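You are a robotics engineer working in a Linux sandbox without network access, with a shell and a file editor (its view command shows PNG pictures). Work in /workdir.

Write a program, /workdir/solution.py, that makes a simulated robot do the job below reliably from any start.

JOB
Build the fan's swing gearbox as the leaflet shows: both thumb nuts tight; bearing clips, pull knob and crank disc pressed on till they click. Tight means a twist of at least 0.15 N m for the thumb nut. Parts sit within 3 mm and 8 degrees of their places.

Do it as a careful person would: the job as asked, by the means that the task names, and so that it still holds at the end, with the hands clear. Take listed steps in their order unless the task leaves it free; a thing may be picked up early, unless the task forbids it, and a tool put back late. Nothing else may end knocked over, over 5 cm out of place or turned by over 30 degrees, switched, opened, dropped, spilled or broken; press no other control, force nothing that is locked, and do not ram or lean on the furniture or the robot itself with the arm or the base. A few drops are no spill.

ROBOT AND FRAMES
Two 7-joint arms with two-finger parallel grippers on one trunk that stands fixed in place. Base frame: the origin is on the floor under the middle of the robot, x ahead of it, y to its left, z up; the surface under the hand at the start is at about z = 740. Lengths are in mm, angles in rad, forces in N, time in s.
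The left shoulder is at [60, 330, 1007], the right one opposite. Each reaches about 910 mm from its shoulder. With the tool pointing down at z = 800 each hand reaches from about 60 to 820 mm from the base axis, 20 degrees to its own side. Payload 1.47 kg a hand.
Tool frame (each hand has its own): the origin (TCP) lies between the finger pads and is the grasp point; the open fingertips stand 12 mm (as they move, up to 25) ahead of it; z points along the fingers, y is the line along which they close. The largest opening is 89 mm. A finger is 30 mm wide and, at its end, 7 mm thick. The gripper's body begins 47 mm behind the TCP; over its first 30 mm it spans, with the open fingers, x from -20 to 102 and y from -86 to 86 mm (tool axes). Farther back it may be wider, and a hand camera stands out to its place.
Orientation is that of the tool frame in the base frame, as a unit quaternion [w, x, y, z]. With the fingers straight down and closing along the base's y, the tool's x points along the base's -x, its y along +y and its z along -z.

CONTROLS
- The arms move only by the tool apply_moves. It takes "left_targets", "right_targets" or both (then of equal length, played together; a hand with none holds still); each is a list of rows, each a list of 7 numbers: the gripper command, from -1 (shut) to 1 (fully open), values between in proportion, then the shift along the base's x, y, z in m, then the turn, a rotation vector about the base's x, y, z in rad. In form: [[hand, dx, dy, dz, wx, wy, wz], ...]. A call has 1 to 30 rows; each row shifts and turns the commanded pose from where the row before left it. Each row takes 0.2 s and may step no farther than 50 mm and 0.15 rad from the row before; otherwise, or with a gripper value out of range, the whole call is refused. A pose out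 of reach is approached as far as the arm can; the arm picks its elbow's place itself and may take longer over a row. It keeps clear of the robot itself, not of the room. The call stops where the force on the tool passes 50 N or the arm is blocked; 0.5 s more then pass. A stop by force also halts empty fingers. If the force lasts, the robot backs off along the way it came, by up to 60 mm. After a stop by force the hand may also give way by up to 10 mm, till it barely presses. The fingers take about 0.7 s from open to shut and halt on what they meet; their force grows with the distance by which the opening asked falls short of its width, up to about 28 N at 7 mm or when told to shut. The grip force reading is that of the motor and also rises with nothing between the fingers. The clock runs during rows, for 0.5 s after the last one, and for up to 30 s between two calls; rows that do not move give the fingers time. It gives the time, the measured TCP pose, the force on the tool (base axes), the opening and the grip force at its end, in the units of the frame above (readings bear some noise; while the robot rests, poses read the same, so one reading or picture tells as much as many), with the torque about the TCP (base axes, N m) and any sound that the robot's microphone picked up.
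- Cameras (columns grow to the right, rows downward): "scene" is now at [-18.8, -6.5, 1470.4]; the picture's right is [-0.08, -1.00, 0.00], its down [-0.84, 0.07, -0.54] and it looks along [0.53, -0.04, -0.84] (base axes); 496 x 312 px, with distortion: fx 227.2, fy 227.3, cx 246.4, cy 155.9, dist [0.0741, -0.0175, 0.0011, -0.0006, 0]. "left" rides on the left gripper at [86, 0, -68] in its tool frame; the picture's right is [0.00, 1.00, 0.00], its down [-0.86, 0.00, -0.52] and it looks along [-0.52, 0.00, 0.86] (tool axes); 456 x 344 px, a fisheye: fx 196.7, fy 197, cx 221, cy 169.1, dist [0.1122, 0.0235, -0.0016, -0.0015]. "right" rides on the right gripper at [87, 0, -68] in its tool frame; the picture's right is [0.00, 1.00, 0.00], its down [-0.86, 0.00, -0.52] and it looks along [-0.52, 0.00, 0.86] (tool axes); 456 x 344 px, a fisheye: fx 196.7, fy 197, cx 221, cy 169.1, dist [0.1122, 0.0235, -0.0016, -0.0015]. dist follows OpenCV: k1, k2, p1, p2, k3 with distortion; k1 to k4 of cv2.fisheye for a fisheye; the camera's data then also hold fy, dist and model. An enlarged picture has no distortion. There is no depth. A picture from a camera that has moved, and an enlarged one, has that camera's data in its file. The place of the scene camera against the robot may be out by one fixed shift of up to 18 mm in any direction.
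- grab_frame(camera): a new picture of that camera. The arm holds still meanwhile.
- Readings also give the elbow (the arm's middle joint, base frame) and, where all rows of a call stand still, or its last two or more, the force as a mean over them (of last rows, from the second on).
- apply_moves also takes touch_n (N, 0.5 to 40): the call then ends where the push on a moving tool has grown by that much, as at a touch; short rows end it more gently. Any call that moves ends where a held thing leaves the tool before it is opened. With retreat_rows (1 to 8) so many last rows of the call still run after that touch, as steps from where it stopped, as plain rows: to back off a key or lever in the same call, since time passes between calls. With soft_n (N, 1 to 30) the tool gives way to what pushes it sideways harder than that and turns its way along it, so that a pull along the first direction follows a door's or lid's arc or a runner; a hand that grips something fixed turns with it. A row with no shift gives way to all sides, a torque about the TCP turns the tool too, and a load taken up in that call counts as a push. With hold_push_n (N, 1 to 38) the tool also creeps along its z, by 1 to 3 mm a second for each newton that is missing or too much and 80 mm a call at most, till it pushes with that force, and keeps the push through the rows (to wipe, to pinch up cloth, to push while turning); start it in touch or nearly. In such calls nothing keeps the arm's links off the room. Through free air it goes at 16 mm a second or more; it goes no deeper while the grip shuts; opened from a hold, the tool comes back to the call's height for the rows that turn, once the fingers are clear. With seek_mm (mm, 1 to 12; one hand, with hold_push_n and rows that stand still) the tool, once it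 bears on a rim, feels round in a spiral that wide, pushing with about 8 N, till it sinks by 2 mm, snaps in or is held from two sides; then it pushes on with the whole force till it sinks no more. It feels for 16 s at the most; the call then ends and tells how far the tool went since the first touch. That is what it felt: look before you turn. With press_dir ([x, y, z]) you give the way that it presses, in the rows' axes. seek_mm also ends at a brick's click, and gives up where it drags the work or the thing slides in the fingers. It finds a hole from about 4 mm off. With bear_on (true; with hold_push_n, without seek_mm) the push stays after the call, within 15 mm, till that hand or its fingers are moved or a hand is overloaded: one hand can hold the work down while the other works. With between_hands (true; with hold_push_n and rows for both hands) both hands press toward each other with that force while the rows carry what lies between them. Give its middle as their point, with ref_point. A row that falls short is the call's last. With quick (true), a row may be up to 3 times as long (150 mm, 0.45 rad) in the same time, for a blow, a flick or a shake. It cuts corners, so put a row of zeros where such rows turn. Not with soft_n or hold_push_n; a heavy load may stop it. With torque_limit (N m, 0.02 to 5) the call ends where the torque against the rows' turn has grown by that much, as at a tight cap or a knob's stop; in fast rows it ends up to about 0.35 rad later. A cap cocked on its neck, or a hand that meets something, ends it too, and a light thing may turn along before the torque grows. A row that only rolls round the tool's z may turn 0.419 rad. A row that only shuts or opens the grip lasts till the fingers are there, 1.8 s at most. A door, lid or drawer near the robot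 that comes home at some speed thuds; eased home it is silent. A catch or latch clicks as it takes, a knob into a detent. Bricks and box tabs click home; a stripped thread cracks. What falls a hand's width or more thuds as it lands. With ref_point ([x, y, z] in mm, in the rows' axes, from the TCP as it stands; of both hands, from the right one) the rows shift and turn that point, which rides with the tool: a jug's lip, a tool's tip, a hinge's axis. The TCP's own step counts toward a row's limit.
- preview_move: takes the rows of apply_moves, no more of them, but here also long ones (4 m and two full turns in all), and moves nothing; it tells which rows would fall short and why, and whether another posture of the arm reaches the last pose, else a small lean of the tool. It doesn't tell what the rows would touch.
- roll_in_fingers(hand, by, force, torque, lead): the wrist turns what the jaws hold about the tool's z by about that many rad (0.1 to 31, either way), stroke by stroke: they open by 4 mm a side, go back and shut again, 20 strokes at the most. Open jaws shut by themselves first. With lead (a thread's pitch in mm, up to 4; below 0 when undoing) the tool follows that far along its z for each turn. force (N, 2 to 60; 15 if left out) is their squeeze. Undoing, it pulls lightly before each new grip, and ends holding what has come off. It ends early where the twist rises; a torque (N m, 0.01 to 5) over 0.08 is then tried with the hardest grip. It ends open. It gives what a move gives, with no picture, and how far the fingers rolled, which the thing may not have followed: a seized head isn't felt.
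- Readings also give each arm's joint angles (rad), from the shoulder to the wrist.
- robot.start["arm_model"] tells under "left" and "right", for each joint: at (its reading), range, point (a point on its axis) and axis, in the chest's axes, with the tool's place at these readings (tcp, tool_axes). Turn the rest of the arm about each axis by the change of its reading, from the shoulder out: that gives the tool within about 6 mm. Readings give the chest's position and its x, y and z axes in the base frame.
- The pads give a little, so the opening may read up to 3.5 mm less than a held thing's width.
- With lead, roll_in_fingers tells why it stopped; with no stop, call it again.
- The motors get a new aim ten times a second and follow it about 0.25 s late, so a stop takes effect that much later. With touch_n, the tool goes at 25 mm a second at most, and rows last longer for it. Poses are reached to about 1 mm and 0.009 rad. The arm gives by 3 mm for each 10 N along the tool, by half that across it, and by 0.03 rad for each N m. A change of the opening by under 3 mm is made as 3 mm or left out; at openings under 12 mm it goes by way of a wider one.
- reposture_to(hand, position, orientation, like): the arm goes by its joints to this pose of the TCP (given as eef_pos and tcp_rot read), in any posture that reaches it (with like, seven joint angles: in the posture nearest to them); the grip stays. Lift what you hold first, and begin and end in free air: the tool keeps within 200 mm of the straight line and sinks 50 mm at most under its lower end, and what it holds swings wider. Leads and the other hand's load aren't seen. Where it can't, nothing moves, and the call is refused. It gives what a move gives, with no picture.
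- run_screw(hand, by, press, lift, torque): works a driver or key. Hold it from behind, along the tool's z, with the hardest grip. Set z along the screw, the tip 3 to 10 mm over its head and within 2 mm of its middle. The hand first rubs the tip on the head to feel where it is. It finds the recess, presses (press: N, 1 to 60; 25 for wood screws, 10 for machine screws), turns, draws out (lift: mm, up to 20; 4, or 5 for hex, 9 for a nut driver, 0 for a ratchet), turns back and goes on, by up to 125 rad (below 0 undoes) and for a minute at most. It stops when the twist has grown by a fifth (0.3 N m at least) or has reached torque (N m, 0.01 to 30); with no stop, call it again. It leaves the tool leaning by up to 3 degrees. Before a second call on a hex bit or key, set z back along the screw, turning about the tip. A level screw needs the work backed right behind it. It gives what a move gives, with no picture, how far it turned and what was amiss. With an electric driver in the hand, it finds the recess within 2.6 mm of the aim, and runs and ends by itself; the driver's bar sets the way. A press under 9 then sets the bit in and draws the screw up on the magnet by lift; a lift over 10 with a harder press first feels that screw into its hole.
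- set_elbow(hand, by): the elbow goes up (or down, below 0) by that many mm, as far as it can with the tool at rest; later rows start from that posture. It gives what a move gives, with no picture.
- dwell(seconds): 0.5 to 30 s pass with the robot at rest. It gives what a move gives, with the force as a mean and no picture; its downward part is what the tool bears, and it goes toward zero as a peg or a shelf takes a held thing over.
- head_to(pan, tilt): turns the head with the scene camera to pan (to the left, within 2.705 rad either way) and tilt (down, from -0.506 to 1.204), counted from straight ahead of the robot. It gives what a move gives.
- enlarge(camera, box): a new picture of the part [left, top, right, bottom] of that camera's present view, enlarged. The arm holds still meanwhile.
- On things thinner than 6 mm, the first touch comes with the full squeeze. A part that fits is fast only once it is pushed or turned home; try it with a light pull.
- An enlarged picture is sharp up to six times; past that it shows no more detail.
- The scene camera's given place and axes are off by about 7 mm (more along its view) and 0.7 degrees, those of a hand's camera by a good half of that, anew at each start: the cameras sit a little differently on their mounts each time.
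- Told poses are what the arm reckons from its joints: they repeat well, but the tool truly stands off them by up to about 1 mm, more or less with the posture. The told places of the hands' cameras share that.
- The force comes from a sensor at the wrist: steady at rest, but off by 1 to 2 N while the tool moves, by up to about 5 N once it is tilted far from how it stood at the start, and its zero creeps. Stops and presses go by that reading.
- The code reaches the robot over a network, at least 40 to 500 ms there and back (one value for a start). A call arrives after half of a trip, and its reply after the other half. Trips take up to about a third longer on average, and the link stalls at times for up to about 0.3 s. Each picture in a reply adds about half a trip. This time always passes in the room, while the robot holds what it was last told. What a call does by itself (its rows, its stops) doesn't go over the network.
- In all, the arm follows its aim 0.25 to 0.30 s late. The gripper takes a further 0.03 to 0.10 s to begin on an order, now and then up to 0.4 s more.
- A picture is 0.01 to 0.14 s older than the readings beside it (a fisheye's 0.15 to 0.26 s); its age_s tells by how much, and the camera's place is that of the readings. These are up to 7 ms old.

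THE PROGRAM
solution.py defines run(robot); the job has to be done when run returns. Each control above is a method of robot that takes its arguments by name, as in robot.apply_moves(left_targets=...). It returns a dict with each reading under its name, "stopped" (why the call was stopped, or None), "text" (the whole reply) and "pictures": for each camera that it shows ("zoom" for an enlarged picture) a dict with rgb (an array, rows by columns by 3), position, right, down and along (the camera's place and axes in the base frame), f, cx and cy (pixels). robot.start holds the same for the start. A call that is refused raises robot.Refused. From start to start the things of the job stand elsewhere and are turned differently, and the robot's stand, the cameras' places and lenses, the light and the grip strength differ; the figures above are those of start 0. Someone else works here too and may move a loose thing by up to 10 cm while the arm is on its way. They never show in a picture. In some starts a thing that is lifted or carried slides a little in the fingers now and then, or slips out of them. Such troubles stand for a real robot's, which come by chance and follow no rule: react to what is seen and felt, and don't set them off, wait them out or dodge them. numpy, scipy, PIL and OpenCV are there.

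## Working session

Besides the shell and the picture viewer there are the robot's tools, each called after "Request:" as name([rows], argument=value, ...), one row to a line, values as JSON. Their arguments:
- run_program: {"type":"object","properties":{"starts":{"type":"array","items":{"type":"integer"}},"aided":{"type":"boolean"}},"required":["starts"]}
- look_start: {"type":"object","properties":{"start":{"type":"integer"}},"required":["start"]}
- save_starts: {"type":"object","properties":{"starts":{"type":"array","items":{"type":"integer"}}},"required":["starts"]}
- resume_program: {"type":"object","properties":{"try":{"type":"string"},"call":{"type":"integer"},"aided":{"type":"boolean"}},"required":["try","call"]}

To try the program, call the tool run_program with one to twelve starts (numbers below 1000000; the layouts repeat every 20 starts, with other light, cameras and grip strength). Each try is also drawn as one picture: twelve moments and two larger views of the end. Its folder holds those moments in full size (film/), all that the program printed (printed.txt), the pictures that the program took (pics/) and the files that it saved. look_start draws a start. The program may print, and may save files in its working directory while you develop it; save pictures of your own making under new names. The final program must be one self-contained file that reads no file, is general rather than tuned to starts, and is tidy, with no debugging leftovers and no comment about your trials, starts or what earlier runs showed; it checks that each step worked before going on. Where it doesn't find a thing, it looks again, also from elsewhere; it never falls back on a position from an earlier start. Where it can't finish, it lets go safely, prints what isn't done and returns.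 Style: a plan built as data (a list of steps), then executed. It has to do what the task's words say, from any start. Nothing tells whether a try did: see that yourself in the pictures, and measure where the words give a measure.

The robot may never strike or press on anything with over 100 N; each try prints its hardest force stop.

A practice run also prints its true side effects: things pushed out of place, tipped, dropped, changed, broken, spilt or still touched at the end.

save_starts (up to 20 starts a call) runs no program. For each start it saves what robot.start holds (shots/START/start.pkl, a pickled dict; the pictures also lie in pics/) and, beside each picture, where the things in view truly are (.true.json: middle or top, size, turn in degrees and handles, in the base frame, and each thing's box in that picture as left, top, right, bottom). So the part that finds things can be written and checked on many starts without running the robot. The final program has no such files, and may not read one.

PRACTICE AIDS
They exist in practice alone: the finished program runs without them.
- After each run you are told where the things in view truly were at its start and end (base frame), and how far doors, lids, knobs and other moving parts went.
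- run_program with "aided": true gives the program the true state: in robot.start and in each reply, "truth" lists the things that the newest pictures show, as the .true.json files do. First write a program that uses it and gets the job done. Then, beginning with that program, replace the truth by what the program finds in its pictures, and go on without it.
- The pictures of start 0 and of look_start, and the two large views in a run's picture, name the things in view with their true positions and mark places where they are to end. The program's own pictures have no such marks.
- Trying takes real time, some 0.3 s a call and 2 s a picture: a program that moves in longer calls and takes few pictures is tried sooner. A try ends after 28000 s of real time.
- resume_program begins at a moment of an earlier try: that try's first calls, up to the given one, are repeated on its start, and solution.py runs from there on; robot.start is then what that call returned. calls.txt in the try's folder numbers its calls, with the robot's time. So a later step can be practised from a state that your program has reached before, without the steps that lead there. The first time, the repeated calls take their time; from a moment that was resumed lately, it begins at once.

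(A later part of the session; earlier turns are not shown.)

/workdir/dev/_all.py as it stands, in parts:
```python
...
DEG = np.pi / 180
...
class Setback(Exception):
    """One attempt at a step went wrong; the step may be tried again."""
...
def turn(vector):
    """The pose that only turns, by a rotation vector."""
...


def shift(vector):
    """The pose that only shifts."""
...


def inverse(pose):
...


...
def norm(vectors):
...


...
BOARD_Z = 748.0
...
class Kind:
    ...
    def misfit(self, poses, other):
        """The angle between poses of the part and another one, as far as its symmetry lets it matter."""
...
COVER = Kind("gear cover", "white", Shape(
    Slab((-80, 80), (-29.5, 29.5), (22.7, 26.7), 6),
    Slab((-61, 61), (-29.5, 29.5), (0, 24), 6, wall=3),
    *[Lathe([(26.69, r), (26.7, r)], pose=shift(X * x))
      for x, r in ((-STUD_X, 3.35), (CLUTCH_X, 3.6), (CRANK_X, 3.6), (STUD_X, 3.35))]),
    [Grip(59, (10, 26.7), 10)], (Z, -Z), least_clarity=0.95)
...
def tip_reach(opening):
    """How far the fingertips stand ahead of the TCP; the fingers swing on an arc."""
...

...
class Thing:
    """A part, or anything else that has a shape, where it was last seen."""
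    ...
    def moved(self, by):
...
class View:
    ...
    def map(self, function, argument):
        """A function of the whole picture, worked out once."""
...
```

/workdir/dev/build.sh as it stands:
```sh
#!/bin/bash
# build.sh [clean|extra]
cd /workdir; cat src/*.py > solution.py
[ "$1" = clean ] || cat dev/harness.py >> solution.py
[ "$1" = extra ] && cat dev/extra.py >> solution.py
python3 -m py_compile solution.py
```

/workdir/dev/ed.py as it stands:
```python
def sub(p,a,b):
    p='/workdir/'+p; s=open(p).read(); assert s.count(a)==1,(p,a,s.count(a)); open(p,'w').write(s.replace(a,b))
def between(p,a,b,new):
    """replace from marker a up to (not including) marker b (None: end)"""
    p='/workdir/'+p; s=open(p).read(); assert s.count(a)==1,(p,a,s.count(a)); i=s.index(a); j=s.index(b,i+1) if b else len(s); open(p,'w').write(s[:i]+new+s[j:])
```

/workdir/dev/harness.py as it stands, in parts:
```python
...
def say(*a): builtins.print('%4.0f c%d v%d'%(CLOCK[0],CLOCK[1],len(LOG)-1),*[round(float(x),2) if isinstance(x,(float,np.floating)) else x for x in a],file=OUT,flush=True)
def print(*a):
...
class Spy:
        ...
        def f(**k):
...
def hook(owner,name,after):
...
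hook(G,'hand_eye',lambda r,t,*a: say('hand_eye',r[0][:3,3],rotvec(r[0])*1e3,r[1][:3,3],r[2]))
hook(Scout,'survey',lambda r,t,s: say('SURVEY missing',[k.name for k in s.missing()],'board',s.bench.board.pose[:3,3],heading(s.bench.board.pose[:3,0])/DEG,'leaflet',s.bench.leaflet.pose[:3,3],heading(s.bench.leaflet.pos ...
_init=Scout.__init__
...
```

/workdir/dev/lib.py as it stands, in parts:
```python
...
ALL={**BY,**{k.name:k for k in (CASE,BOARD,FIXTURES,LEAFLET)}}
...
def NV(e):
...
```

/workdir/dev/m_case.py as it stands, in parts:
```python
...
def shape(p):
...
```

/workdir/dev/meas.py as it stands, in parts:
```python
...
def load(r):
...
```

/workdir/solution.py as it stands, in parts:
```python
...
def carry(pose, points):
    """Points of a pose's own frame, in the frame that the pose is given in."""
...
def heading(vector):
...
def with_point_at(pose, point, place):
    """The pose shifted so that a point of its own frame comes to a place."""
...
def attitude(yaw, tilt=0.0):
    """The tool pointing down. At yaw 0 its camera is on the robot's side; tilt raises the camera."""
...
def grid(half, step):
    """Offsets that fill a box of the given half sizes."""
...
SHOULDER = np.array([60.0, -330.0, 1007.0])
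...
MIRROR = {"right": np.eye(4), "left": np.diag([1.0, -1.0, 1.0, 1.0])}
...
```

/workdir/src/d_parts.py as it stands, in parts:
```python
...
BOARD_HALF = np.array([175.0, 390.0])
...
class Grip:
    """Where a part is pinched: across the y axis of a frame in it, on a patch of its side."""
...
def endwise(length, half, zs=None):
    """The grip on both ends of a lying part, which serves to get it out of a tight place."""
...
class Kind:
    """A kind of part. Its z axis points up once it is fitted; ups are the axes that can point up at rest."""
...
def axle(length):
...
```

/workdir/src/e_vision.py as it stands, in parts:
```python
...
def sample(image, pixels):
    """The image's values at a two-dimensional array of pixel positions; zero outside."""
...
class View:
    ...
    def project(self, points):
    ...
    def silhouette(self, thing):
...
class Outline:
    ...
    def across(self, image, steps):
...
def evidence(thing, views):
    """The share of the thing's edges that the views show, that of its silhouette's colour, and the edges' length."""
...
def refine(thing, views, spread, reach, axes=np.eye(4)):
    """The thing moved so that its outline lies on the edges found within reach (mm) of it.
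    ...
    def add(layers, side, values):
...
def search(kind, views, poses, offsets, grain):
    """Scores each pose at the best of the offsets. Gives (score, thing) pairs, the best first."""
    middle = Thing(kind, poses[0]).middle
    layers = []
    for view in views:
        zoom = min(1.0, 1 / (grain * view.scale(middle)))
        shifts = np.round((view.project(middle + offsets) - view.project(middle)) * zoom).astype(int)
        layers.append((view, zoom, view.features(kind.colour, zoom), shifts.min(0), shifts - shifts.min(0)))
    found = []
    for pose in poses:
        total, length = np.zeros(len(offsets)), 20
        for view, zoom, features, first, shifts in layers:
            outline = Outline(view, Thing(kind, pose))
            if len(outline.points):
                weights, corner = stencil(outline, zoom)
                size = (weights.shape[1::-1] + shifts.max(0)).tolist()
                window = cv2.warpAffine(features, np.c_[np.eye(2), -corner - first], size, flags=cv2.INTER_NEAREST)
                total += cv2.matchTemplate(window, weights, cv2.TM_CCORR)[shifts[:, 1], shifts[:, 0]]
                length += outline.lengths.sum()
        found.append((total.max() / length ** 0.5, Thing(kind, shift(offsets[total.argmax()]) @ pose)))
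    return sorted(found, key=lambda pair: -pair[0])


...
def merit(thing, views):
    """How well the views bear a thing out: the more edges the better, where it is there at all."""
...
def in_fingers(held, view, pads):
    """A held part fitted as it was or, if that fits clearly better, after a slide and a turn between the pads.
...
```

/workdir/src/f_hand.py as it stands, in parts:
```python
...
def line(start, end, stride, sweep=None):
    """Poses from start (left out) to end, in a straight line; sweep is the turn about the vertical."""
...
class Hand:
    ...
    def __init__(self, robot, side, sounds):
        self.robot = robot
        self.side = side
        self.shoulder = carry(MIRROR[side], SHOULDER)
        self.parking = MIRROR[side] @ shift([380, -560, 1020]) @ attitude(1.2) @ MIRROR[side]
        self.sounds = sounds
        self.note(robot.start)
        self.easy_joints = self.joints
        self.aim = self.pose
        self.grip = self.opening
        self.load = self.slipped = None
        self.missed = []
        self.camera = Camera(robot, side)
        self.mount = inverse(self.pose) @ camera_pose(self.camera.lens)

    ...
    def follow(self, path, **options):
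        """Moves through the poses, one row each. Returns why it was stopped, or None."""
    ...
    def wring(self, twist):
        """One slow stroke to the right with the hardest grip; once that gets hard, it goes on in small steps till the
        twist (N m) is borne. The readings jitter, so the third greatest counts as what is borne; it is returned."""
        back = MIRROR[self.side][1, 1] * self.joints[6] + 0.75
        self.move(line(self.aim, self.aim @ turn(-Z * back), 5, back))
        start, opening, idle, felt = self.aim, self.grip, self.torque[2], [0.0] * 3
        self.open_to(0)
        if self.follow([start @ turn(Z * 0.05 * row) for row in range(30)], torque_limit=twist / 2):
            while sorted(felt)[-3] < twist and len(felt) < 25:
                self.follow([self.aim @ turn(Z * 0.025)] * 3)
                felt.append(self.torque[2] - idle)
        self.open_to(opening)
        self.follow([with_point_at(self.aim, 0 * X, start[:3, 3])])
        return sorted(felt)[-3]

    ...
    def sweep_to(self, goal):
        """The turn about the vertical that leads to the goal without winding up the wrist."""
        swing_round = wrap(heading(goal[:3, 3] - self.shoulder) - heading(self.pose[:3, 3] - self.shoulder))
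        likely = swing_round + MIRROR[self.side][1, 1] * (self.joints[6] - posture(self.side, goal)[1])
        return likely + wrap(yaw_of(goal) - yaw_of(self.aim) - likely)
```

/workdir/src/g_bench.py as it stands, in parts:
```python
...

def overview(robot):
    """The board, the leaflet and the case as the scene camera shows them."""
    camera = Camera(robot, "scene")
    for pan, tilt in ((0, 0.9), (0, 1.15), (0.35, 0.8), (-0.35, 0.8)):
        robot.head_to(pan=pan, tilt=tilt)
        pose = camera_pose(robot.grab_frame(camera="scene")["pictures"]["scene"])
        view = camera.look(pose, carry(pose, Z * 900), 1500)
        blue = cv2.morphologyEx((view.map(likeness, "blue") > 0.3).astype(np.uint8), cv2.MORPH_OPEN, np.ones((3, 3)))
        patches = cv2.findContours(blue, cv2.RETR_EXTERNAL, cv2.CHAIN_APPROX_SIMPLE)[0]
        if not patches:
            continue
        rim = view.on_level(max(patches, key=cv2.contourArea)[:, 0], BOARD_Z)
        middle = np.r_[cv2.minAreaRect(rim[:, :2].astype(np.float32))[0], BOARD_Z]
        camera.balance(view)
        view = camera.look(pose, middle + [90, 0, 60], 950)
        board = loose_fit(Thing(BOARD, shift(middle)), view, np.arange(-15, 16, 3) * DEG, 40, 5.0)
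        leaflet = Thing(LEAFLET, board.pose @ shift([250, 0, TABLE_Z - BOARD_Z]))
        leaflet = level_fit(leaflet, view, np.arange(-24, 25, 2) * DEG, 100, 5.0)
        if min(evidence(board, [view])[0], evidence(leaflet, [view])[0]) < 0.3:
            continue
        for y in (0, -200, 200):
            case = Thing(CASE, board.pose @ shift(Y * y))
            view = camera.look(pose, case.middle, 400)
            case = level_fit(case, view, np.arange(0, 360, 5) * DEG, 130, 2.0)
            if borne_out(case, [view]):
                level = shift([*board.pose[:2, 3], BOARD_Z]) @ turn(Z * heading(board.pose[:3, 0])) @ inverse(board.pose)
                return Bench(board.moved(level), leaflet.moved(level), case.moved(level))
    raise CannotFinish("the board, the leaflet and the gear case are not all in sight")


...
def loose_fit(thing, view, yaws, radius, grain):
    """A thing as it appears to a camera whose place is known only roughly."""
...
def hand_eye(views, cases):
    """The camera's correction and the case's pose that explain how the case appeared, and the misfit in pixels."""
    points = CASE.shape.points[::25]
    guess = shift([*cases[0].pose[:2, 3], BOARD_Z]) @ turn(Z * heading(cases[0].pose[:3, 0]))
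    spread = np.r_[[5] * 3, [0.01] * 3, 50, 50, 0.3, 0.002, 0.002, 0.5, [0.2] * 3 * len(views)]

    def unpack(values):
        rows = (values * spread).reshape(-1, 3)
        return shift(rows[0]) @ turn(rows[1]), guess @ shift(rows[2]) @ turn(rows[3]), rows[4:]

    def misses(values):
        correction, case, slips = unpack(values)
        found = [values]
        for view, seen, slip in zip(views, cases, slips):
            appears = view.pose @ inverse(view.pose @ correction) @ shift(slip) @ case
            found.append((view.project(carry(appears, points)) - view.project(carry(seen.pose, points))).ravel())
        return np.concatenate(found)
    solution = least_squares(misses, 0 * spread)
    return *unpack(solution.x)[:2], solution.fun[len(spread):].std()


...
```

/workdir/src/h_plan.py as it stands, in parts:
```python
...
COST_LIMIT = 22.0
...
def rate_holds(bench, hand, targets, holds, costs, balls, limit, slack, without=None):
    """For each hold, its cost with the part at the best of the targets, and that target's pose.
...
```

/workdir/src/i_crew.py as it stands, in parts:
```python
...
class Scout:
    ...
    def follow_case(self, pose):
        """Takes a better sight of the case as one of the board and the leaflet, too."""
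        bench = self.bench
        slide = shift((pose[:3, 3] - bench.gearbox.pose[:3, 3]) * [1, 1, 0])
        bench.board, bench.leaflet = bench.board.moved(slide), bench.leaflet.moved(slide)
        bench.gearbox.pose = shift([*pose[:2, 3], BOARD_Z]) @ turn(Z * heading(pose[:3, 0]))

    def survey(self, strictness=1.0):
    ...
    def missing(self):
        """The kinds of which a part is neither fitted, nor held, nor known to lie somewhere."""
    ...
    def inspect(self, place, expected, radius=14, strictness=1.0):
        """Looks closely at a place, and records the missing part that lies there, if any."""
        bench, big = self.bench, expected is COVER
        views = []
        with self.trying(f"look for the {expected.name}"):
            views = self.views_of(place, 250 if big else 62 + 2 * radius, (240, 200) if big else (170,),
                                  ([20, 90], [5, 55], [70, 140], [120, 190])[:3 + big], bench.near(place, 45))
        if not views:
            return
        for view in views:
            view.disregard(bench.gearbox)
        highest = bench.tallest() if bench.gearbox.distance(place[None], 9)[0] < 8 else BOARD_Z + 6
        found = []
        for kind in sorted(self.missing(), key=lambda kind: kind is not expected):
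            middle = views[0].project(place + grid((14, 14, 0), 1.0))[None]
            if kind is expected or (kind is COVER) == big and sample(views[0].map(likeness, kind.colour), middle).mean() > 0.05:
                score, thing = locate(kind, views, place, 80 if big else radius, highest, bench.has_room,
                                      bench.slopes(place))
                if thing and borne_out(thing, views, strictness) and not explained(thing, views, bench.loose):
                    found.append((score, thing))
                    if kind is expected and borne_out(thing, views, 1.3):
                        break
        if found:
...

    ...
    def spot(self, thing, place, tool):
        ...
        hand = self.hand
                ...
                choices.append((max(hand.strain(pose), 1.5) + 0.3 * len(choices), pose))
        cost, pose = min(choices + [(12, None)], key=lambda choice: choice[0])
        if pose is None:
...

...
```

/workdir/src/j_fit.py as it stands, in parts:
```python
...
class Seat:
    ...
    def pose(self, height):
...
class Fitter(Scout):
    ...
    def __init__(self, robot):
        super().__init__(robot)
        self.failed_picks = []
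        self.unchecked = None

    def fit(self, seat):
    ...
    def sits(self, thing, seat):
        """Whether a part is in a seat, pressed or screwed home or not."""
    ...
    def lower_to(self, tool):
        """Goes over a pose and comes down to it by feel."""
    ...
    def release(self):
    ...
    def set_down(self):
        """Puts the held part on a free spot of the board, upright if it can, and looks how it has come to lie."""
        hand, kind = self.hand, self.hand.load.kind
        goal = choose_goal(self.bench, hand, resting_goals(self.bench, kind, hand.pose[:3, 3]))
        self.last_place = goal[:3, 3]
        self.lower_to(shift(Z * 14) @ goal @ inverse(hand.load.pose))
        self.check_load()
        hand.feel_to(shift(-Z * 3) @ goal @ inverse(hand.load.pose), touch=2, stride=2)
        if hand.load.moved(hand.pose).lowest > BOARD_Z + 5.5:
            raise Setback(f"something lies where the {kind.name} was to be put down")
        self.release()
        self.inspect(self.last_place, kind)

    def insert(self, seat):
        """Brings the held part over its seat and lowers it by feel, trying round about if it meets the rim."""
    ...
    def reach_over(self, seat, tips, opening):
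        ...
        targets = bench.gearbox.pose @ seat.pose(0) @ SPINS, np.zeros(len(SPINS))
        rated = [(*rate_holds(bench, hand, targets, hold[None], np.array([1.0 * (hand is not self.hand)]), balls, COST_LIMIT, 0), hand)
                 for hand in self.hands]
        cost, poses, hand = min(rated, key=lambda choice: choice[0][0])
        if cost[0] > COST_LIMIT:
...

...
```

```bash
cd /workdir && python3 - <<'E'
exec(open('/workdir/dev/ed.py').read())
between('src/e_vision.py','def in_fingers(',None,'''def in_fingers(held, view, pads):
    """A held part fitted as it was or, if that fits clearly better, after a slide and a turn between the pads.

    One view cannot tell how far away a small part is, so the fit only moves it across the line of sight.
    """
    kind = held.kind
    view.emphasis = (0.15, 1)
    ray = (held.middle - view.eye) @ pads[:3, :3]
    axes = pads @ turn(Y * np.arctan2(ray[0], ray[2]))
    stayed = refine(held, [view], [0.5, 0.1, 0, 0, 0.002, 0], 1.5, axes)
    poses = [pads @ turn(Y * pitch) @ inverse(pads) @ held.pose for pitch in np.arange(-30, 31, 3) * DEG]
    poses = [held.pose] + [pose for pose in poses if kind.misfit(pose, held.pose) > DEG]
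    offsets = np.outer(np.linspace(-1.5, 1.5, 7), pads[:3, 2])
    ranked = sorted((pair for slide in range(-3, 13, 3)
                     for pair in search(kind, [view], shift(pads[:3, 2] * slide) @ poses, offsets, kind.grain)),
                    key=lambda pair: -pair[0])
    slid = [refine(start, [view], [1, 0.1, kind is COVER, 0, 0.05, 0], 1.5, axes) for _, start in ranked[:5]]
    return max([stayed] + slid, key=lambda fit: evidence(fit, [view])[0] + 0.17 * (fit is stayed))


''')
E
(python3 dev/t_slide.py 0/8 > /tmp/a0.txt &  python3 dev/t_slide.py 1/8 > /tmp/a1.txt; wait); sort /tmp/a0.txt /tmp/a1.txt
```

```text
           pull knob 2 bad>2.5 [0 0 0 0 0 0] median [0.06 0.34 0.38 0.82 0.15 1.15]
           pull knob 4 bad>2.5 [0 2 2 1 2 2] median [0.07 2.13 1.63 0.2  1.34 2.46]
           thumb nut 11 bad>2.5 [0 0 0 0 0 0] median [0.02 2.16 0.36 0.35 0.23 0.92]
           thumb nut 13 bad>2.5 [0 0 0 0 0 0] median [0.03 2.12 0.49 0.37 0.28 1.02]
          crank disc 1 bad>2.5 [0 0 0 0 0 0] median [0.03 1.06 0.63 1.59 1.07 1.08]
          crank disc 3 bad>2.5 [0 0 0 0 0 0] median [0.04 0.55 0.68 0.5  0.48 0.79]
          gear cover 32 bad>2.5 [0 0 0 0 0 0] median [0.04 0.29 0.28 0.27 0.29 0.28]
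          gear cover 41 bad>2.5 [0 0 0 0 0 1] median [0.07 0.34 0.34 0.34 0.34 0.34]
          steel worm 4 bad>2.5 [0 0 0 0 0 0] median [0.01 1.06 0.34 0.35 0.32 1.27]
          steel worm 6 bad>2.5 [0 0 0 0 0 0] median [0.02 1.04 0.35 0.49 0.27 1.06]
         gear spacer 10 bad>2.5 [0 0 0 0 0 2] median [0.02 0.77 1.3  1.34 0.5  1.68]
         gear spacer 6 bad>2.5 [0 0 0 0 0 0] median [0.04 0.72 0.67 1.1  0.41 1.84]
        bearing clip 21 bad>2.5 [0 1 1 1 0 5] median [0.02 0.59 0.34 0.85 0.75 1.38]
        bearing clip 23 bad>2.5 [0 2 4 4 1 5] median [0.02 0.77 0.72 1.39 0.38 1.66]
       clutch sleeve 4 bad>2.5 [0 0 0 0 0 0] median [0.03 0.34 0.45 1.3  1.45 1.47]
       clutch sleeve 6 bad>2.5 [0 0 0 0 0 0] median [0.05 0.42 0.73 1.63 0.92 1.84]
      large red gear 5 bad>2.5 [0 0 0 0 0 0] median [0.04 2.11 1.34 0.75 0.45 0.29]
      large red gear 9 bad>2.5 [0 0 0 0 0 0] median [0.05 2.05 0.97 0.78 0.37 0.22]
     long steel axle 13 bad>2.5 [ 0  7 11  5  8  4] median [0.04 2.53 8.9  0.99 4.25 1.46]
     long steel axle 15 bad>2.5 [ 0  7  7  5 10  8] median [0.03 2.2  1.89 0.81 4.25 2.96]
    short brass axle 4 bad>2.5 [0 0 0 0 0 0] median [0.01 0.12 0.36 0.15 0.12 1.  ]
    short brass axle 8 bad>2.5 [0 0 0 0 0 0] median [0.03 0.1  0.38 0.69 0.12 0.99]
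    white worm wheel 2 bad>2.5 [0 0 0 1 1 1] median [0.06 0.9  0.64 5.46 1.59 4.73]
    white worm wheel 6 bad>2.5 [0 1 1 2 0 1] median [0.02 1.21 1.88 2.   1.05 0.77]
  yellow double gear 2 bad>2.5 [0 0 0 0 0 0] median [0.04 1.   1.3  0.93 0.92 0.28]
  yellow double gear 4 bad>2.5 [0 0 0 0 0 0] median [0.07 1.28 1.29 1.09 0.47 0.34]
037_start251 169 gear cover was [-0.84  0.18 -8.88] now [ 0.04  0.09 -0.56] (np.float64(0.8280985894609758), np.float64(0.7377207909670693), np.float64(426.87239586990944))
time 0.4724135106404622
time 0.4917352868960454
```

```bash
cd /workdir && python3 - <<'E'
exec(open('/workdir/dev/ed.py').read())
sub('src/j_fit.py','''        """Puts the held part on a free spot of the board, upright if it can, and looks how it has come to lie."""
''','''        """Puts the held part on a free spot of the board, upright if it can, and looks how it has come to lie.

        A part that touches down too early time and again is taken to have slid in the fingers.
        """
''')
sub('src/j_fit.py','''        self.lower_to(shift(Z * 14) @ goal @ inverse(hand.load.pose))
''','''        self.lower_to(shift(Z * 25) @ goal @ inverse(hand.load.pose))
''')
sub('src/j_fit.py','''        if hand.load.moved(hand.pose).lowest > BOARD_Z + 5.5:
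            raise Setback(f"something lies where the {kind.name} was to be put down")
        self.release()
''','''        if hand.load.moved(hand.pose).lowest > BOARD_Z + 5.5 + 9 * self.early_touches:
            self.early_touches += 1
            raise Setback(f"something lies where the {kind.name} was to be put down")
        self.early_touches = 0
        self.release()
''')
sub('src/j_fit.py','''        self.failed_picks = []
        self.unchecked''','''        self.failed_picks = []
        self.early_touches = 0
        self.unchecked''')
sub('dev/harness.py',"hook(Scout,'survey',lambda r,t,s: say(","hook(Scout,'survey',lambda r,t,s,*a: say(")
E
cat > dev/t_nat.py <<'E'
import sys; sys.path.insert(0,'/workdir/dev')
from lib import *
S=pickle.load(open('/workdir/dev/loads.pkl','rb'))
k,n=map(int,sys.argv[1].split('/')); c=0
for seq in S[k::n]:
    for e in seq[:3]:
        if e['true'] is None: continue
        v=NV(e); pads=e['pose']@shift(Z*(tip_reach(e['opening'])-5)); f=Thing(ALL[e['load'][0]],e['fits'][-1][1]); h=Thing(f.kind,e['pose']@e['load'][1])
        g=in_fingers(h,v,pads); c+=1
        if max(norm(g.middle-f.middle),f.kind.misfit(g.pose,f.pose)*f.kind.shape.reach)>1:
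            print(e['run'],e['i'],f.kind.name,'was',(f.middle-e['true'])@pads[:3,:3],'%.0f'%(f.kind.misfit(f.pose,h.pose)/DEG),'now',(g.middle-e['true'])@pads[:3,:3],'%.0f'%(f.kind.misfit(g.pose,h.pose)/DEG),'ev %.2f %.2f'%(evidence(f,[v])[0],evidence(g,[v])[0]))
print(c)
E
(timeout 560 python3 dev/t_nat.py 0/2 > /tmp/a0.txt &  timeout 560 python3 dev/t_nat.py 1/2 > /tmp/a1.txt; wait); sort /tmp/a0.txt /tmp/a1.txt
```

```text
029_start165 202 gear cover was [ 0.89 -1.33 -1.48] 1 now [ 0.25 -1.36 -0.26] 1 ev 0.59 0.75
029_start165 204 gear cover was [ 1.31 -0.52 -1.92] 0 now [ 0.29 -0.35 -0.25] 1 ev 0.51 0.74
029_start172 127 long steel axle was [  0.36  -0.2  -15.28] 0 now [ 0.8  -0.21 -1.35] 0 ev 0.24 0.70
029_start172 129 long steel axle was [ 0.99 -0.63 -1.74] 3 now [ 1.79 -0.64 -3.77] 3 ev 0.59 0.37
036_start221 188 gear cover was [ 0.04 -0.14 -0.94] 0 now [-0.31 -0.21  0.27] 0 ev 0.68 0.89
036_start227 309 crank disc was [ 1.56  0.11 -0.45] 0 now [0.7  0.13 0.32] 2 ev 0.53 0.72
037_start251 169 gear cover was [-0.84  0.18 -8.88] 7 now [ 0.04  0.09 -0.56] 0 ev 0.61 0.83
037_start251 172 gear cover was [-0.73 -0.24 -9.63] 0 now [-0.09 -0.28 -0.01] 6 ev 0.49 0.84
1067
1075
```

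```bash
cd /workdir && cat src/b_kin.py src/c_shape.py; awk 'length>120 {print FILENAME": "FNR": "$0}' src/*.py; python3 -m pyflakes --version; python3 -m pylint --version
```

```text
# ---------------------------------------------------------------- the arms' reach
# Written for the right arm; the left one is its mirror image.

SHOULDER = np.array([60.0, -330.0, 1007.0])
UPPER_ARM = np.array([52.5, 0.0, 293.0])
FOREARM = np.array([-77.5, 0.0, 342.5])
WRIST_TO_TOOL = np.array([-76.0, 0.0, 247.0])
WRIST_ROLLS = np.tile(np.linspace(-2.9, 2.9, 150), 2)
MIRROR = {"right": np.eye(4), "left": np.diag([1.0, -1.0, 1.0, 1.0])}


def about(axis, angles):
    """One rotation matrix for each angle, about axis 1 (y) or 2 (z)."""
    a, b = (axis + 1) % 3, (axis + 2) % 3
    out = np.zeros((len(angles), 3, 3))
    out[:, axis, axis] = 1
    out[:, a, a] = out[:, b, b] = np.cos(angles)
    out[:, b, a] = np.sin(angles)
    out[:, a, b] = -np.sin(angles)
    return out


def strains(pose):
    """For each of WRIST_ROLLS, how strained the arm is with its tool in a pose (inf where it cannot be)."""
    q7 = WRIST_ROLLS
    flipped = np.arange(len(q7)) >= len(q7) / 2
    hand = pose[:3, :3] @ about(2, np.pi - q7)
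    reach = pose[:3, 3] - hand @ WRIST_TO_TOOL - SHOULDER
    a, b = norm(UPPER_ARM), norm(FOREARM)
    bend = (norm(reach) ** 2 - a * a - b * b) / (2 * a * b)
    q4 = np.arccos(np.clip(bend, -1, 1)) + angle_between(UPPER_ARM, FOREARM)
    back4 = -(about(1, -q4) @ UPPER_ARM + FOREARM)
    back6 = -np.einsum("nij,ni->nj", hand, reach)
    sine = -back6[:, 1] / back4[:, 0]
    q5 = np.arcsin(np.clip(sine, -1, 1))
    q5 = wrap(np.where(flipped, np.pi - q5, q5))
    q6 = wrap(np.arctan2(np.cos(q5) * back4[:, 0], back4[:, 2]) - np.arctan2(back6[:, 0], back6[:, 2]))
    elbow = hand @ about(1, -q6) @ about(2, -q5) @ about(1, -q4) @ UPPER_ARM
    outward = unit(np.cross(reach, Z))
    swivel = np.arctan2((elbow * outward).sum(1), (elbow * np.cross(outward, unit(reach))).sum(1))
    slack = np.c_[q4 - 0.55, 3.159 - q4, q6 + 1.658, 3.054 - np.abs(q7)]
    near_head = np.maximum(elbow[:, 1] - 0.3 * elbow[:, 0] - 120, 0) / 25
    strain = 2 * swivel ** 2 + 0.15 * q5 ** 2 + 8 * np.square(np.maximum(0.45 - slack, 0)).sum(1) + near_head ** 2
    untwisted = np.abs(q5) < min(0.6 + 2.6 * angle_between(pose[:3, 2], -Z), 2.4)
    wrist_ahead = reach[:, :2] @ unit((pose[:3, 3] - SHOULDER)[:2]) > 90
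    valid = ((np.abs(bend) < 1) & (np.abs(sine) < 1) & (slack.min(1) > 0.08) & wrist_ahead
             & (np.abs(swivel) < 0.8) & untwisted & (reach[:, 2] + SHOULDER[2] > pose[2, 3] + 100))
    across_trunk = max(pose[1, 3] - min(100, pose[0, 3] - 250), 0) / 100
    return np.where(valid, strain + across_trunk ** 2, np.inf)


def levelled(tool, shoulder):
    """The tool pointing straight down at its height, drawn in or out to where the arm can hold it so."""
    out = (tool[:3, 3] - shoulder) * [1, 1, 0]
    return shift(unit(out) * np.clip(norm(out), 230, 670) - out) @ upright(tool, tool[2, 3])


def posture(side, pose):
    """The strain of the easiest posture for a tool pose, and its last joint's angle.

    The tool gets there from higher up, where it is tilted; the wrist stays on the side where it was before that.
    """
    pose = MIRROR[side] @ pose @ MIRROR[side]
    above = shift(Z * max(850 - pose[2, 3], 0)) @ pose
    level = strains(levelled(above, SHOULDER))
    before = WRIST_ROLLS[level.argmin()]
    steep = tilt_of(pose) > 35 * DEG
    same_side = (WRIST_ROLLS * before > 0) & (abs(before) > 0.65) if steep else np.abs(WRIST_ROLLS - before) < 1.5
    high, low = np.where(same_side, [strains(above), strains(pose)], np.inf)
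    return max(level.min(), high.min(), low.min()) * (1 + steep), WRIST_ROLLS[low.argmin()]


# ---------------------------------------------------------------- solid shapes

def strokes(start, end, spacing, soft=False):
    """A straight edge cut into pieces: rows of a piece's middle, its extent, and whether it looks soft."""
    count = 1 + int(norm(end - start) / spacing)
    middles = start + (np.arange(count)[:, None] + 0.5) / count * (end - start)
    return np.c_[middles, 0 * middles + (end - start) / count, np.full(count, soft)]


def arc_strokes(centre, radius, spacing, soft=False, first=0.0, span=2 * np.pi):
    """The same for a level arc."""
    count = 1 + int(span * max(radius / spacing, 2.5))
    angles = first + (np.arange(count) + 0.5) * span / count
    out = np.c_[np.cos(angles), np.sin(angles), 0 * angles] * radius
    return np.c_[centre + out, np.cross(Z, out) * span / count, np.full(count, soft)]


class Lathe:
    """A solid of revolution about its z axis; outer and bore are lists of (z, radius), toothed one of radii."""

    def __init__(self, outer, bore=(), toothed=(), pose=np.eye(4), spacing=1.2):
        self.bore = np.array(bore, float).reshape(-1, 2)
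        self.walls = [(z0, r0, z1, r1) for (z0, r0), (z1, r1) in zip(outer, outer[1:]) if z1 > z0]
        self.toothed = toothed
        self.pose = pose
        self.spacing = spacing
        rings = [*outer, *bore * (3 if toothed else 1)]
        self.rims = np.vstack([arc_strokes(Z * z, r - 0.5, 2 * spacing, True) if r in toothed
                               else arc_strokes(Z * z, r, spacing) for z, r in rings])
        self.hulls = [np.r_[arc_strokes(Z * z0, r0, 3), arc_strokes(Z * z1, r1, 3)][:, :3]
                      for z0, r0, z1, r1 in self.walls]

    def distance(self, points):
        """Roughly the signed distance of points from the surface."""
        radius, z = np.hypot(points[..., 0], points[..., 1]), points[..., 2]
        nearest = np.inf
        for z0, r0, z1, r1 in self.walls:
            wall = np.interp(z, (z0, z1), (r0, r1)) if r0 != r1 else r0 - 0.5 * (r0 in self.toothed)
            nearest = np.minimum(nearest, corner_distance(radius - wall, np.maximum(z0 - z, z - z1)))
        if len(self.bore):
            nearest = np.maximum(nearest, np.interp(z, *self.bore.T, left=-9, right=-9) - radius)
        return nearest

    def edges(self, eye):
        """The rims, and the outline as seen from the eye, as strokes."""
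        found = [self.rims]
        for z0, r0, z1, r1 in self.walls:
            cosine = (r0 + (r1 - r0) * (eye[2] - z0) / (z1 - z0)) / (norm(eye[:2]) + 1e-9)
            for sign in (-1, 1) if abs(cosine) < 1 and z1 - z0 > 1.5 else ():
                angle = heading(eye) + sign * np.arccos(cosine)
                out = np.array([np.cos(angle), np.sin(angle), 0])
                found.append(strokes(out * r0 + Z * z0, out * r1 + Z * z1, self.spacing, r0 in self.toothed))
        return np.vstack(found)


class Slab:
    """A box between the given x, y and z limits; its edges along z may be rounded, and it may be a mere wall."""

    QUADRANTS = np.array([[1, 1, 0], [-1, 1, 0], [-1, -1, 0], [1, -1, 0]])

    def __init__(self, xs, ys, zs, corner=0.0, wall=None, pose=np.eye(4), spacing=2.5):
        limits = np.array([xs, ys, zs], float)
        self.middle = limits.mean(1)
        self.half = np.ptp(limits, axis=1) / 2
        self.corner = corner
        self.wall = wall
        self.pose = pose
        self.spacing = spacing
        self.centres = self.middle + self.QUADRANTS * (self.half - corner)
        self.rise = Z * self.half[2]
        rims = []
        for rise, radius in itertools.product((-self.rise, self.rise), (corner, corner - wall) if wall else (corner,)):
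            for k, out in enumerate(np.array([X, Y, -X, -Y]) * radius):
                rims.append(strokes(self.centres[k - 1] + rise + out, self.centres[k] + rise + out, spacing))
                if radius:
                    rims.append(arc_strokes(self.centres[k] + rise, radius, spacing, False, k * np.pi / 2, np.pi / 2))
        self.rims = np.vstack(rims)
        self.hulls = [np.r_[self.rims[:, :3], self.centres - self.rise, self.centres + self.rise]]

    def distance(self, points):
        q = np.abs(points - self.middle) - self.half
        side = corner_distance(q[..., 0] + self.corner, q[..., 1] + self.corner) - self.corner
        return corner_distance(np.maximum(side, -side - self.wall) if self.wall else side, q[..., 2])

    def edges(self, eye):
        found = [self.rims]
        for centre, quadrant in zip(self.centres, self.QUADRANTS):
            across = unit(np.array([centre[1] - eye[1], eye[0] - centre[0], 0]))
            if not self.corner or np.prod((across * quadrant)[:2]) >= 0:
                middle = centre + self.corner * np.abs(across) * quadrant
                found.append(strokes(middle - self.rise, middle + self.rise, self.spacing))
        return np.vstack(found)


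def corner_distance(a, b):
    """The signed distance from a solid bounded by two square faces, from those to the faces."""
    return np.hypot(np.maximum(a, 0), np.maximum(b, 0)) + np.minimum(np.maximum(a, b), 0)


class Shape:
    """A union of solids."""

    RAY_STEPS = np.r_[np.arange(0.4, 4, 0.6), np.arange(4, 150, 1.7)]

    def __init__(self, *solids):
        self.solids = solids
        self.hulls = [carry(s.pose, hull) for s in solids for hull in s.hulls]
        self.points = np.vstack(self.hulls)
        self.box = np.array([self.points.min(0), self.points.max(0)])
        self.middle = self.box.mean(0)
        self.reach = norm(self.points - self.middle).max()
        self.bounds = []
        for solid in solids:
            points = carry(solid.pose, np.vstack(solid.hulls))
            self.bounds.append(((points.min(0) + points.max(0)) / 2, np.ptp(points, axis=0) / 2))

    @cached_property
    def core(self):
        """Points that fill the shape."""
        points = self.middle + grid(np.ptp(self.points, axis=0) / 2, self.reach ** 0.5 / 2.2)
        return points[self.distance(points, 0) < 0]

    def distance(self, points, limit):
        """The signed distance of points from the shape, counted no further than the limit."""
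        nearest = np.full(points.shape[:-1], float(limit))
        for solid, (middle, half) in zip(self.solids, self.bounds):
            near = (np.abs(points - middle) < half + limit).all(-1)
            if near.any():
                nearest[near] = np.minimum(nearest[near], solid.distance(carry(inverse(solid.pose), points[near])))
        return nearest

    def edges(self, eye):
        found = [(solid.pose, solid.edges(carry(inverse(solid.pose), eye))) for solid in self.solids]
        return np.vstack([np.hstack([carry(pose, rows[:, :3]), rows[:, 3:6] @ pose[:3, :3].T, rows[:, 6:]])
                          for pose, rows in found])

    def hides(self, points, eye):
        """Which of the points the shape hides from the eye."""
        rays = unit(eye - points) + 1e-9
        crossings = (self.box[:, None] - points) / rays
        entry = np.maximum(crossings.min(0).max(1), 0)
        inside = crossings.max(0).min(1) - entry
        ray, step = np.nonzero(self.RAY_STEPS < inside[:, None])
        probes = points[ray] + rays[ray] * (entry[ray] + self.RAY_STEPS[step])[:, None]
        return np.bincount(ray[self.distance(probes, 0) < -0.06], minlength=len(points)) > 0


src/d_parts.py: 115: STEEL_AXLE = Kind("long steel axle", "grey", axle(54), [Grip(6, (36, 53)), Grip(6, (22, 32)), endwise(54, 1.8)], (Z, X), Z,
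src/e_vision.py: 176:             before, behind = self.across(view.silhouette(thing), np.outer(1.6 + 0.7 * self.scale * self.soft, [-1, 1])).T
src/e_vision.py: 198:         inside, outside = [self.across(self.view.map(likeness, self.colour), offsets + side * apart) for side in (-1, 1)]
src/e_vision.py: 259:         np.add.at(weights[..., layers], tuple(np.round(pixels - corner + side * outline.normals).astype(int).T[::-1]), values)
src/f_hand.py: 130:         self.follow(line(self.aim, level, 30) + line(level, above, 30) + line(above, with_point_at(above, 0 * X, place), 30))
src/g_bench.py: 49:         outward = [self.board.pose[:3, k] * np.sign(local[k]) for k in (0, 1) if abs(abs(local[k]) - BOARD_HALF[k]) < 25]
src/g_bench.py: 122:                 level = shift([*board.pose[:2, 3], BOARD_Z]) @ turn(Z * heading(board.pose[:3, 0])) @ inverse(board.pose)
src/g_bench.py: 146:     thing = max((refine(thing, [view], spread, 3 * grain) for _, thing in ranked[:5]), key=lambda fit: merit(fit, [view]))
src/g_bench.py: 179:         patches = cv2.morphologyEx(view.map(likeness, kind.colour) * free, cv2.MORPH_OPEN, np.ones((int(2.5 * scale),) * 2))
src/h_plan.py: 50:     targets is a pair of poses and their own costs. Holds that cost over the limit, or slack more than the best, get inf.
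src/i_crew.py: 126:                 pose = shift(bench.gearbox.pose[:3, 3] + Z * height) @ attitude(MIRROR[hand.side][1, 1] * yaw * DEG, tilt * DEG)
src/i_crew.py: 132:                 case = loose_fit(bench.gearbox, view, np.array([0] if views else [0, 3, -3, 177, 180, 183]) * DEG, 25 if views else 40, 1.0)
src/i_crew.py: 197:             if kind is expected or (kind is COVER) == big and sample(views[0].map(likeness, kind.colour), middle).mean() > 0.05:
src/j_fit.py: 221:         if not self.sits(seen, seat) or edges < 0.3 or (colour < 0.3 and seat.kind.colour not in ("grey", "white", "black")):
src/j_fit.py: 234:         rated = [(*rate_holds(bench, hand, targets, hold[None], np.array([1.0 * (hand is not self.hand)]), balls, COST_LIMIT, 0), hand)
python3.13: No module named pyflakes
python3.13: No module named pylint
```

```bash
cd /workdir && awk 'length>120 {print FILENAME": "FNR}' src/*.py | wc -l; grep -n "early_touches" src/j_fit.py; grep -n "for slide in" src/e_vision.py; cat dev/ed.py
```

```text
15
33:        self.early_touches = 0
145:        if hand.load.moved(hand.pose).lowest > BOARD_Z + 5.5 + 9 * self.early_touches:
146:            self.early_touches += 1
148:        self.early_touches = 0
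430:    ranked = sorted((pair for slide in range(-3, 13, 3)
def sub(p,a,b):
    p='/workdir/'+p; s=open(p).read(); assert s.count(a)==1,(p,a,s.count(a)); open(p,'w').write(s.replace(a,b))
def between(p,a,b,new):
    """replace from marker a up to (not including) marker b (None: end)"""
    p='/workdir/'+p; s=open(p).read(); assert s.count(a)==1,(p,a,s.count(a)); i=s.index(a); j=s.index(b,i+1) if b else len(s); open(p,'w').write(s[:i]+new+s[j:])
```

```bash
cd /workdir && python3 - <<'E'
exec(open('/workdir/dev/ed.py').read())
sub('src/d_parts.py','''STEEL_AXLE = Kind("long steel axle", "grey", axle(54), [Grip(6, (36, 53)), Grip(6, (22, 32)), endwise(54, 1.8)], (Z, X), Z,
                  same_inverted=True, number=2, least_clarity=0.62)''','''STEEL_AXLE = Kind("long steel axle", "grey", axle(54), [Grip(6, (36, 53)), Grip(6, (22, 32)), endwise(54, 1.8)],
                  (Z, X), Z, same_inverted=True, number=2, least_clarity=0.62)''')
sub('src/e_vision.py','''            before, behind = self.across(view.silhouette(thing), np.outer(1.6 + 0.7 * self.scale * self.soft, [-1, 1])).T
''','''            sides = np.outer(1.6 + 0.7 * self.scale * self.soft, [-1, 1])
            before, behind = self.across(view.silhouette(thing), sides).T
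''')
sub('src/e_vision.py','''        inside, outside = [self.across(self.view.map(likeness, self.colour), offsets + side * apart) for side in (-1, 1)]
''','''        colour = self.view.map(likeness, self.colour)
        inside, outside = [self.across(colour, offsets + side * apart) for side in (-1, 1)]
''')
sub('src/e_vision.py','''        np.add.at(weights[..., layers], tuple(np.round(pixels - corner + side * outline.normals).astype(int).T[::-1]), values)
''','''        columns, rows = np.round(pixels - corner + side * outline.normals).astype(int).T
        np.add.at(weights[..., layers], (rows, columns), values)
''')
sub('src/f_hand.py','''        self.follow(line(self.aim, level, 30) + line(level, above, 30) + line(above, with_point_at(above, 0 * X, place), 30))
''','''        there = with_point_at(above, 0 * X, place)
        self.follow(line(self.aim, level, 30) + line(level, above, 30) + line(above, there, 30))
''')
sub('src/g_bench.py','''        outward = [self.board.pose[:3, k] * np.sign(local[k]) for k in (0, 1) if abs(abs(local[k]) - BOARD_HALF[k]) < 25]
''','''        outward = [self.board.pose[:3, k] * np.sign(local[k])
                   for k in (0, 1) if abs(abs(local[k]) - BOARD_HALF[k]) < 25]
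''')
sub('src/g_bench.py','''                level = shift([*board.pose[:2, 3], BOARD_Z]) @ turn(Z * heading(board.pose[:3, 0])) @ inverse(board.pose)
''','''                level = on_board(board.pose) @ inverse(board.pose)
''')
sub('src/g_bench.py','''def overview(robot):''','''def on_board(pose):
    """A pose set level, at the height of the board's top."""
    return shift([*pose[:2, 3], BOARD_Z]) @ turn(Z * heading(pose[:3, 0]))


def overview(robot):''')
sub('src/g_bench.py','''    guess = shift([*cases[0].pose[:2, 3], BOARD_Z]) @ turn(Z * heading(cases[0].pose[:3, 0]))
''','''    guess = on_board(cases[0].pose)
''')
sub('src/i_crew.py','''        bench.gearbox.pose = shift([*pose[:2, 3], BOARD_Z]) @ turn(Z * heading(pose[:3, 0]))
''','''        bench.gearbox.pose = on_board(pose)
''')
sub('src/g_bench.py','''    thing = max((refine(thing, [view], spread, 3 * grain) for _, thing in ranked[:5]), key=lambda fit: merit(fit, [view]))
    return refine(thing, [view], spread, grain)
''','''    fits = [refine(start, [view], spread, 3 * grain) for _, start in ranked[:5]]
    return refine(max(fits, key=lambda fit: merit(fit, [view])), [view], spread, grain)
''')
sub('src/g_bench.py','''        patches = cv2.morphologyEx(view.map(likeness, kind.colour) * free, cv2.MORPH_OPEN, np.ones((int(2.5 * scale),) * 2))
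''','''        speck = np.ones((int(2.5 * scale),) * 2)
        patches = cv2.morphologyEx(view.map(likeness, kind.colour) * free, cv2.MORPH_OPEN, speck)
''')
sub('src/h_plan.py','''    targets is a pair of poses and their own costs. Holds that cost over the limit, or slack more than the best, get inf.
''','''    targets is a pair of poses and their own costs.
    Holds that cost over the limit, or slack more than the best, get inf.
''')
sub('src/i_crew.py','''                pose = shift(bench.gearbox.pose[:3, 3] + Z * height) @ attitude(MIRROR[hand.side][1, 1] * yaw * DEG, tilt * DEG)
''','''                pose = shift(bench.gearbox.pose[:3, 3] + Z * height) @ attitude(hand.sense * yaw * DEG, tilt * DEG)
''')
sub('src/f_hand.py','''        self.shoulder = carry(MIRROR[side], SHOULDER)
''','''        self.sense = MIRROR[side][1, 1]
        self.shoulder = carry(MIRROR[side], SHOULDER)
''')
sub('src/f_hand.py','back = MIRROR[self.side][1, 1] * self.joints[6] + 0.75','back = self.sense * self.joints[6] + 0.75')
sub('src/f_hand.py','swing_round + MIRROR[self.side][1, 1] * (','swing_round + self.sense * (')
sub('src/i_crew.py','''                case = loose_fit(bench.gearbox, view, np.array([0] if views else [0, 3, -3, 177, 180, 183]) * DEG, 25 if views else 40, 1.0)
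''','''                yaws, radius = ([0], 25) if views else ([0, 3, -3, 177, 180, 183], 40)
                case = loose_fit(bench.gearbox, view, np.array(yaws) * DEG, radius, 1.0)
''')
sub('src/i_crew.py','''        found = []
        for kind in sorted(self.missing(), key=lambda kind: kind is not expected):
            middle = views[0].project(place + grid((14, 14, 0), 1.0))[None]
            if kind is expected or (kind is COVER) == big and sample(views[0].map(likeness, kind.colour), middle).mean() > 0.05:
''','''        middle = views[0].project(place + grid((14, 14, 0), 1.0))[None]
        found = []
        for kind in sorted(self.missing(), key=lambda kind: kind is not expected):
            may_be = (kind is COVER) == big and sample(views[0].map(likeness, kind.colour), middle).mean() > 0.05
            if kind is expected or may_be:
''')
sub('src/j_fit.py','''        if not self.sits(seen, seat) or edges < 0.3 or (colour < 0.3 and seat.kind.colour not in ("grey", "white", "black")):
''','''        coloured = seat.kind.colour not in ("grey", "white", "black")
        if not self.sits(seen, seat) or edges < 0.3 or (coloured and colour < 0.3):
''')
sub('src/j_fit.py','''        rated = [(*rate_holds(bench, hand, targets, hold[None], np.array([1.0 * (hand is not self.hand)]), balls, COST_LIMIT, 0), hand)
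                 for hand in self.hands]
''','''        rated = []
        for hand in self.hands:
            change = np.array([hand is not self.hand], float)
            rated.append((*rate_holds(bench, hand, targets, hold[None], change, balls, COST_LIMIT, 0), hand))
''')
E
awk 'length>120 {print FILENAME": "FNR}' src/*.py; dev/build.sh clean; python3 - <<'E'
import ast,re,collections
src=open('/workdir/solution.py').read(); t=ast.parse(src)
words=collections.Counter(re.findall(r'[A-Za-z_]\w*',src))
for n in ast.walk(t):
    if isinstance(n,(ast.FunctionDef,ast.ClassDef)) and words[n.name]<2: print('unused def',n.name)
    if isinstance(n,ast.Name) and isinstance(n.ctx,ast.Store) and words[n.id]<2: print('unused name',n.id,n.lineno)
    if isinstance(n,ast.Attribute) and isinstance(n.ctx,ast.Store):
        loads=[m for m in ast.walk(t) if isinstance(m,ast.Attribute) and m.attr==n.attr and isinstance(m.ctx,ast.Load)]
        if not loads: print('unused attr',n.attr,n.lineno)
    if isinstance(n,ast.alias) and words[n.asname or n.name]<2: print('unused import',n.name)
    if isinstance(n,ast.FunctionDef):
        names=[m for m in ast.walk(n) if isinstance(m,ast.Name)]
        loaded={m.id for m in names if isinstance(m.ctx,ast.Load)}
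        for m in names:
            if isinstance(m.ctx,ast.Store) and m.id not in loaded and m.id!='_': print('unused local',n.name,m.id)
        for a in n.args.args:
            if a.arg not in loaded and a.arg!='self': print('unused arg',n.name,a.arg)
E
```

```text
unused def run
unused local spot cost
```

```bash
cd /workdir && python3 - <<'E'
exec(open('/workdir/dev/ed.py').read())
sub('src/i_crew.py','cost, pose = min(choices + [(12, None)], key=lambda choice: choice[0])','pose = min(choices + [(12, None)], key=lambda choice: choice[0])[1]')
E
dev/build.sh clean; cp -r src bak/src_038; tail -5 solution.py
```

```text
            to_do.pop(0)
    except Exception as trouble:
        print(f"Stopped: {trouble}. Not done: {'; '.join(step.words for step in to_do)}.")
    if fitter.bench:
        fitter.stand_clear()
```

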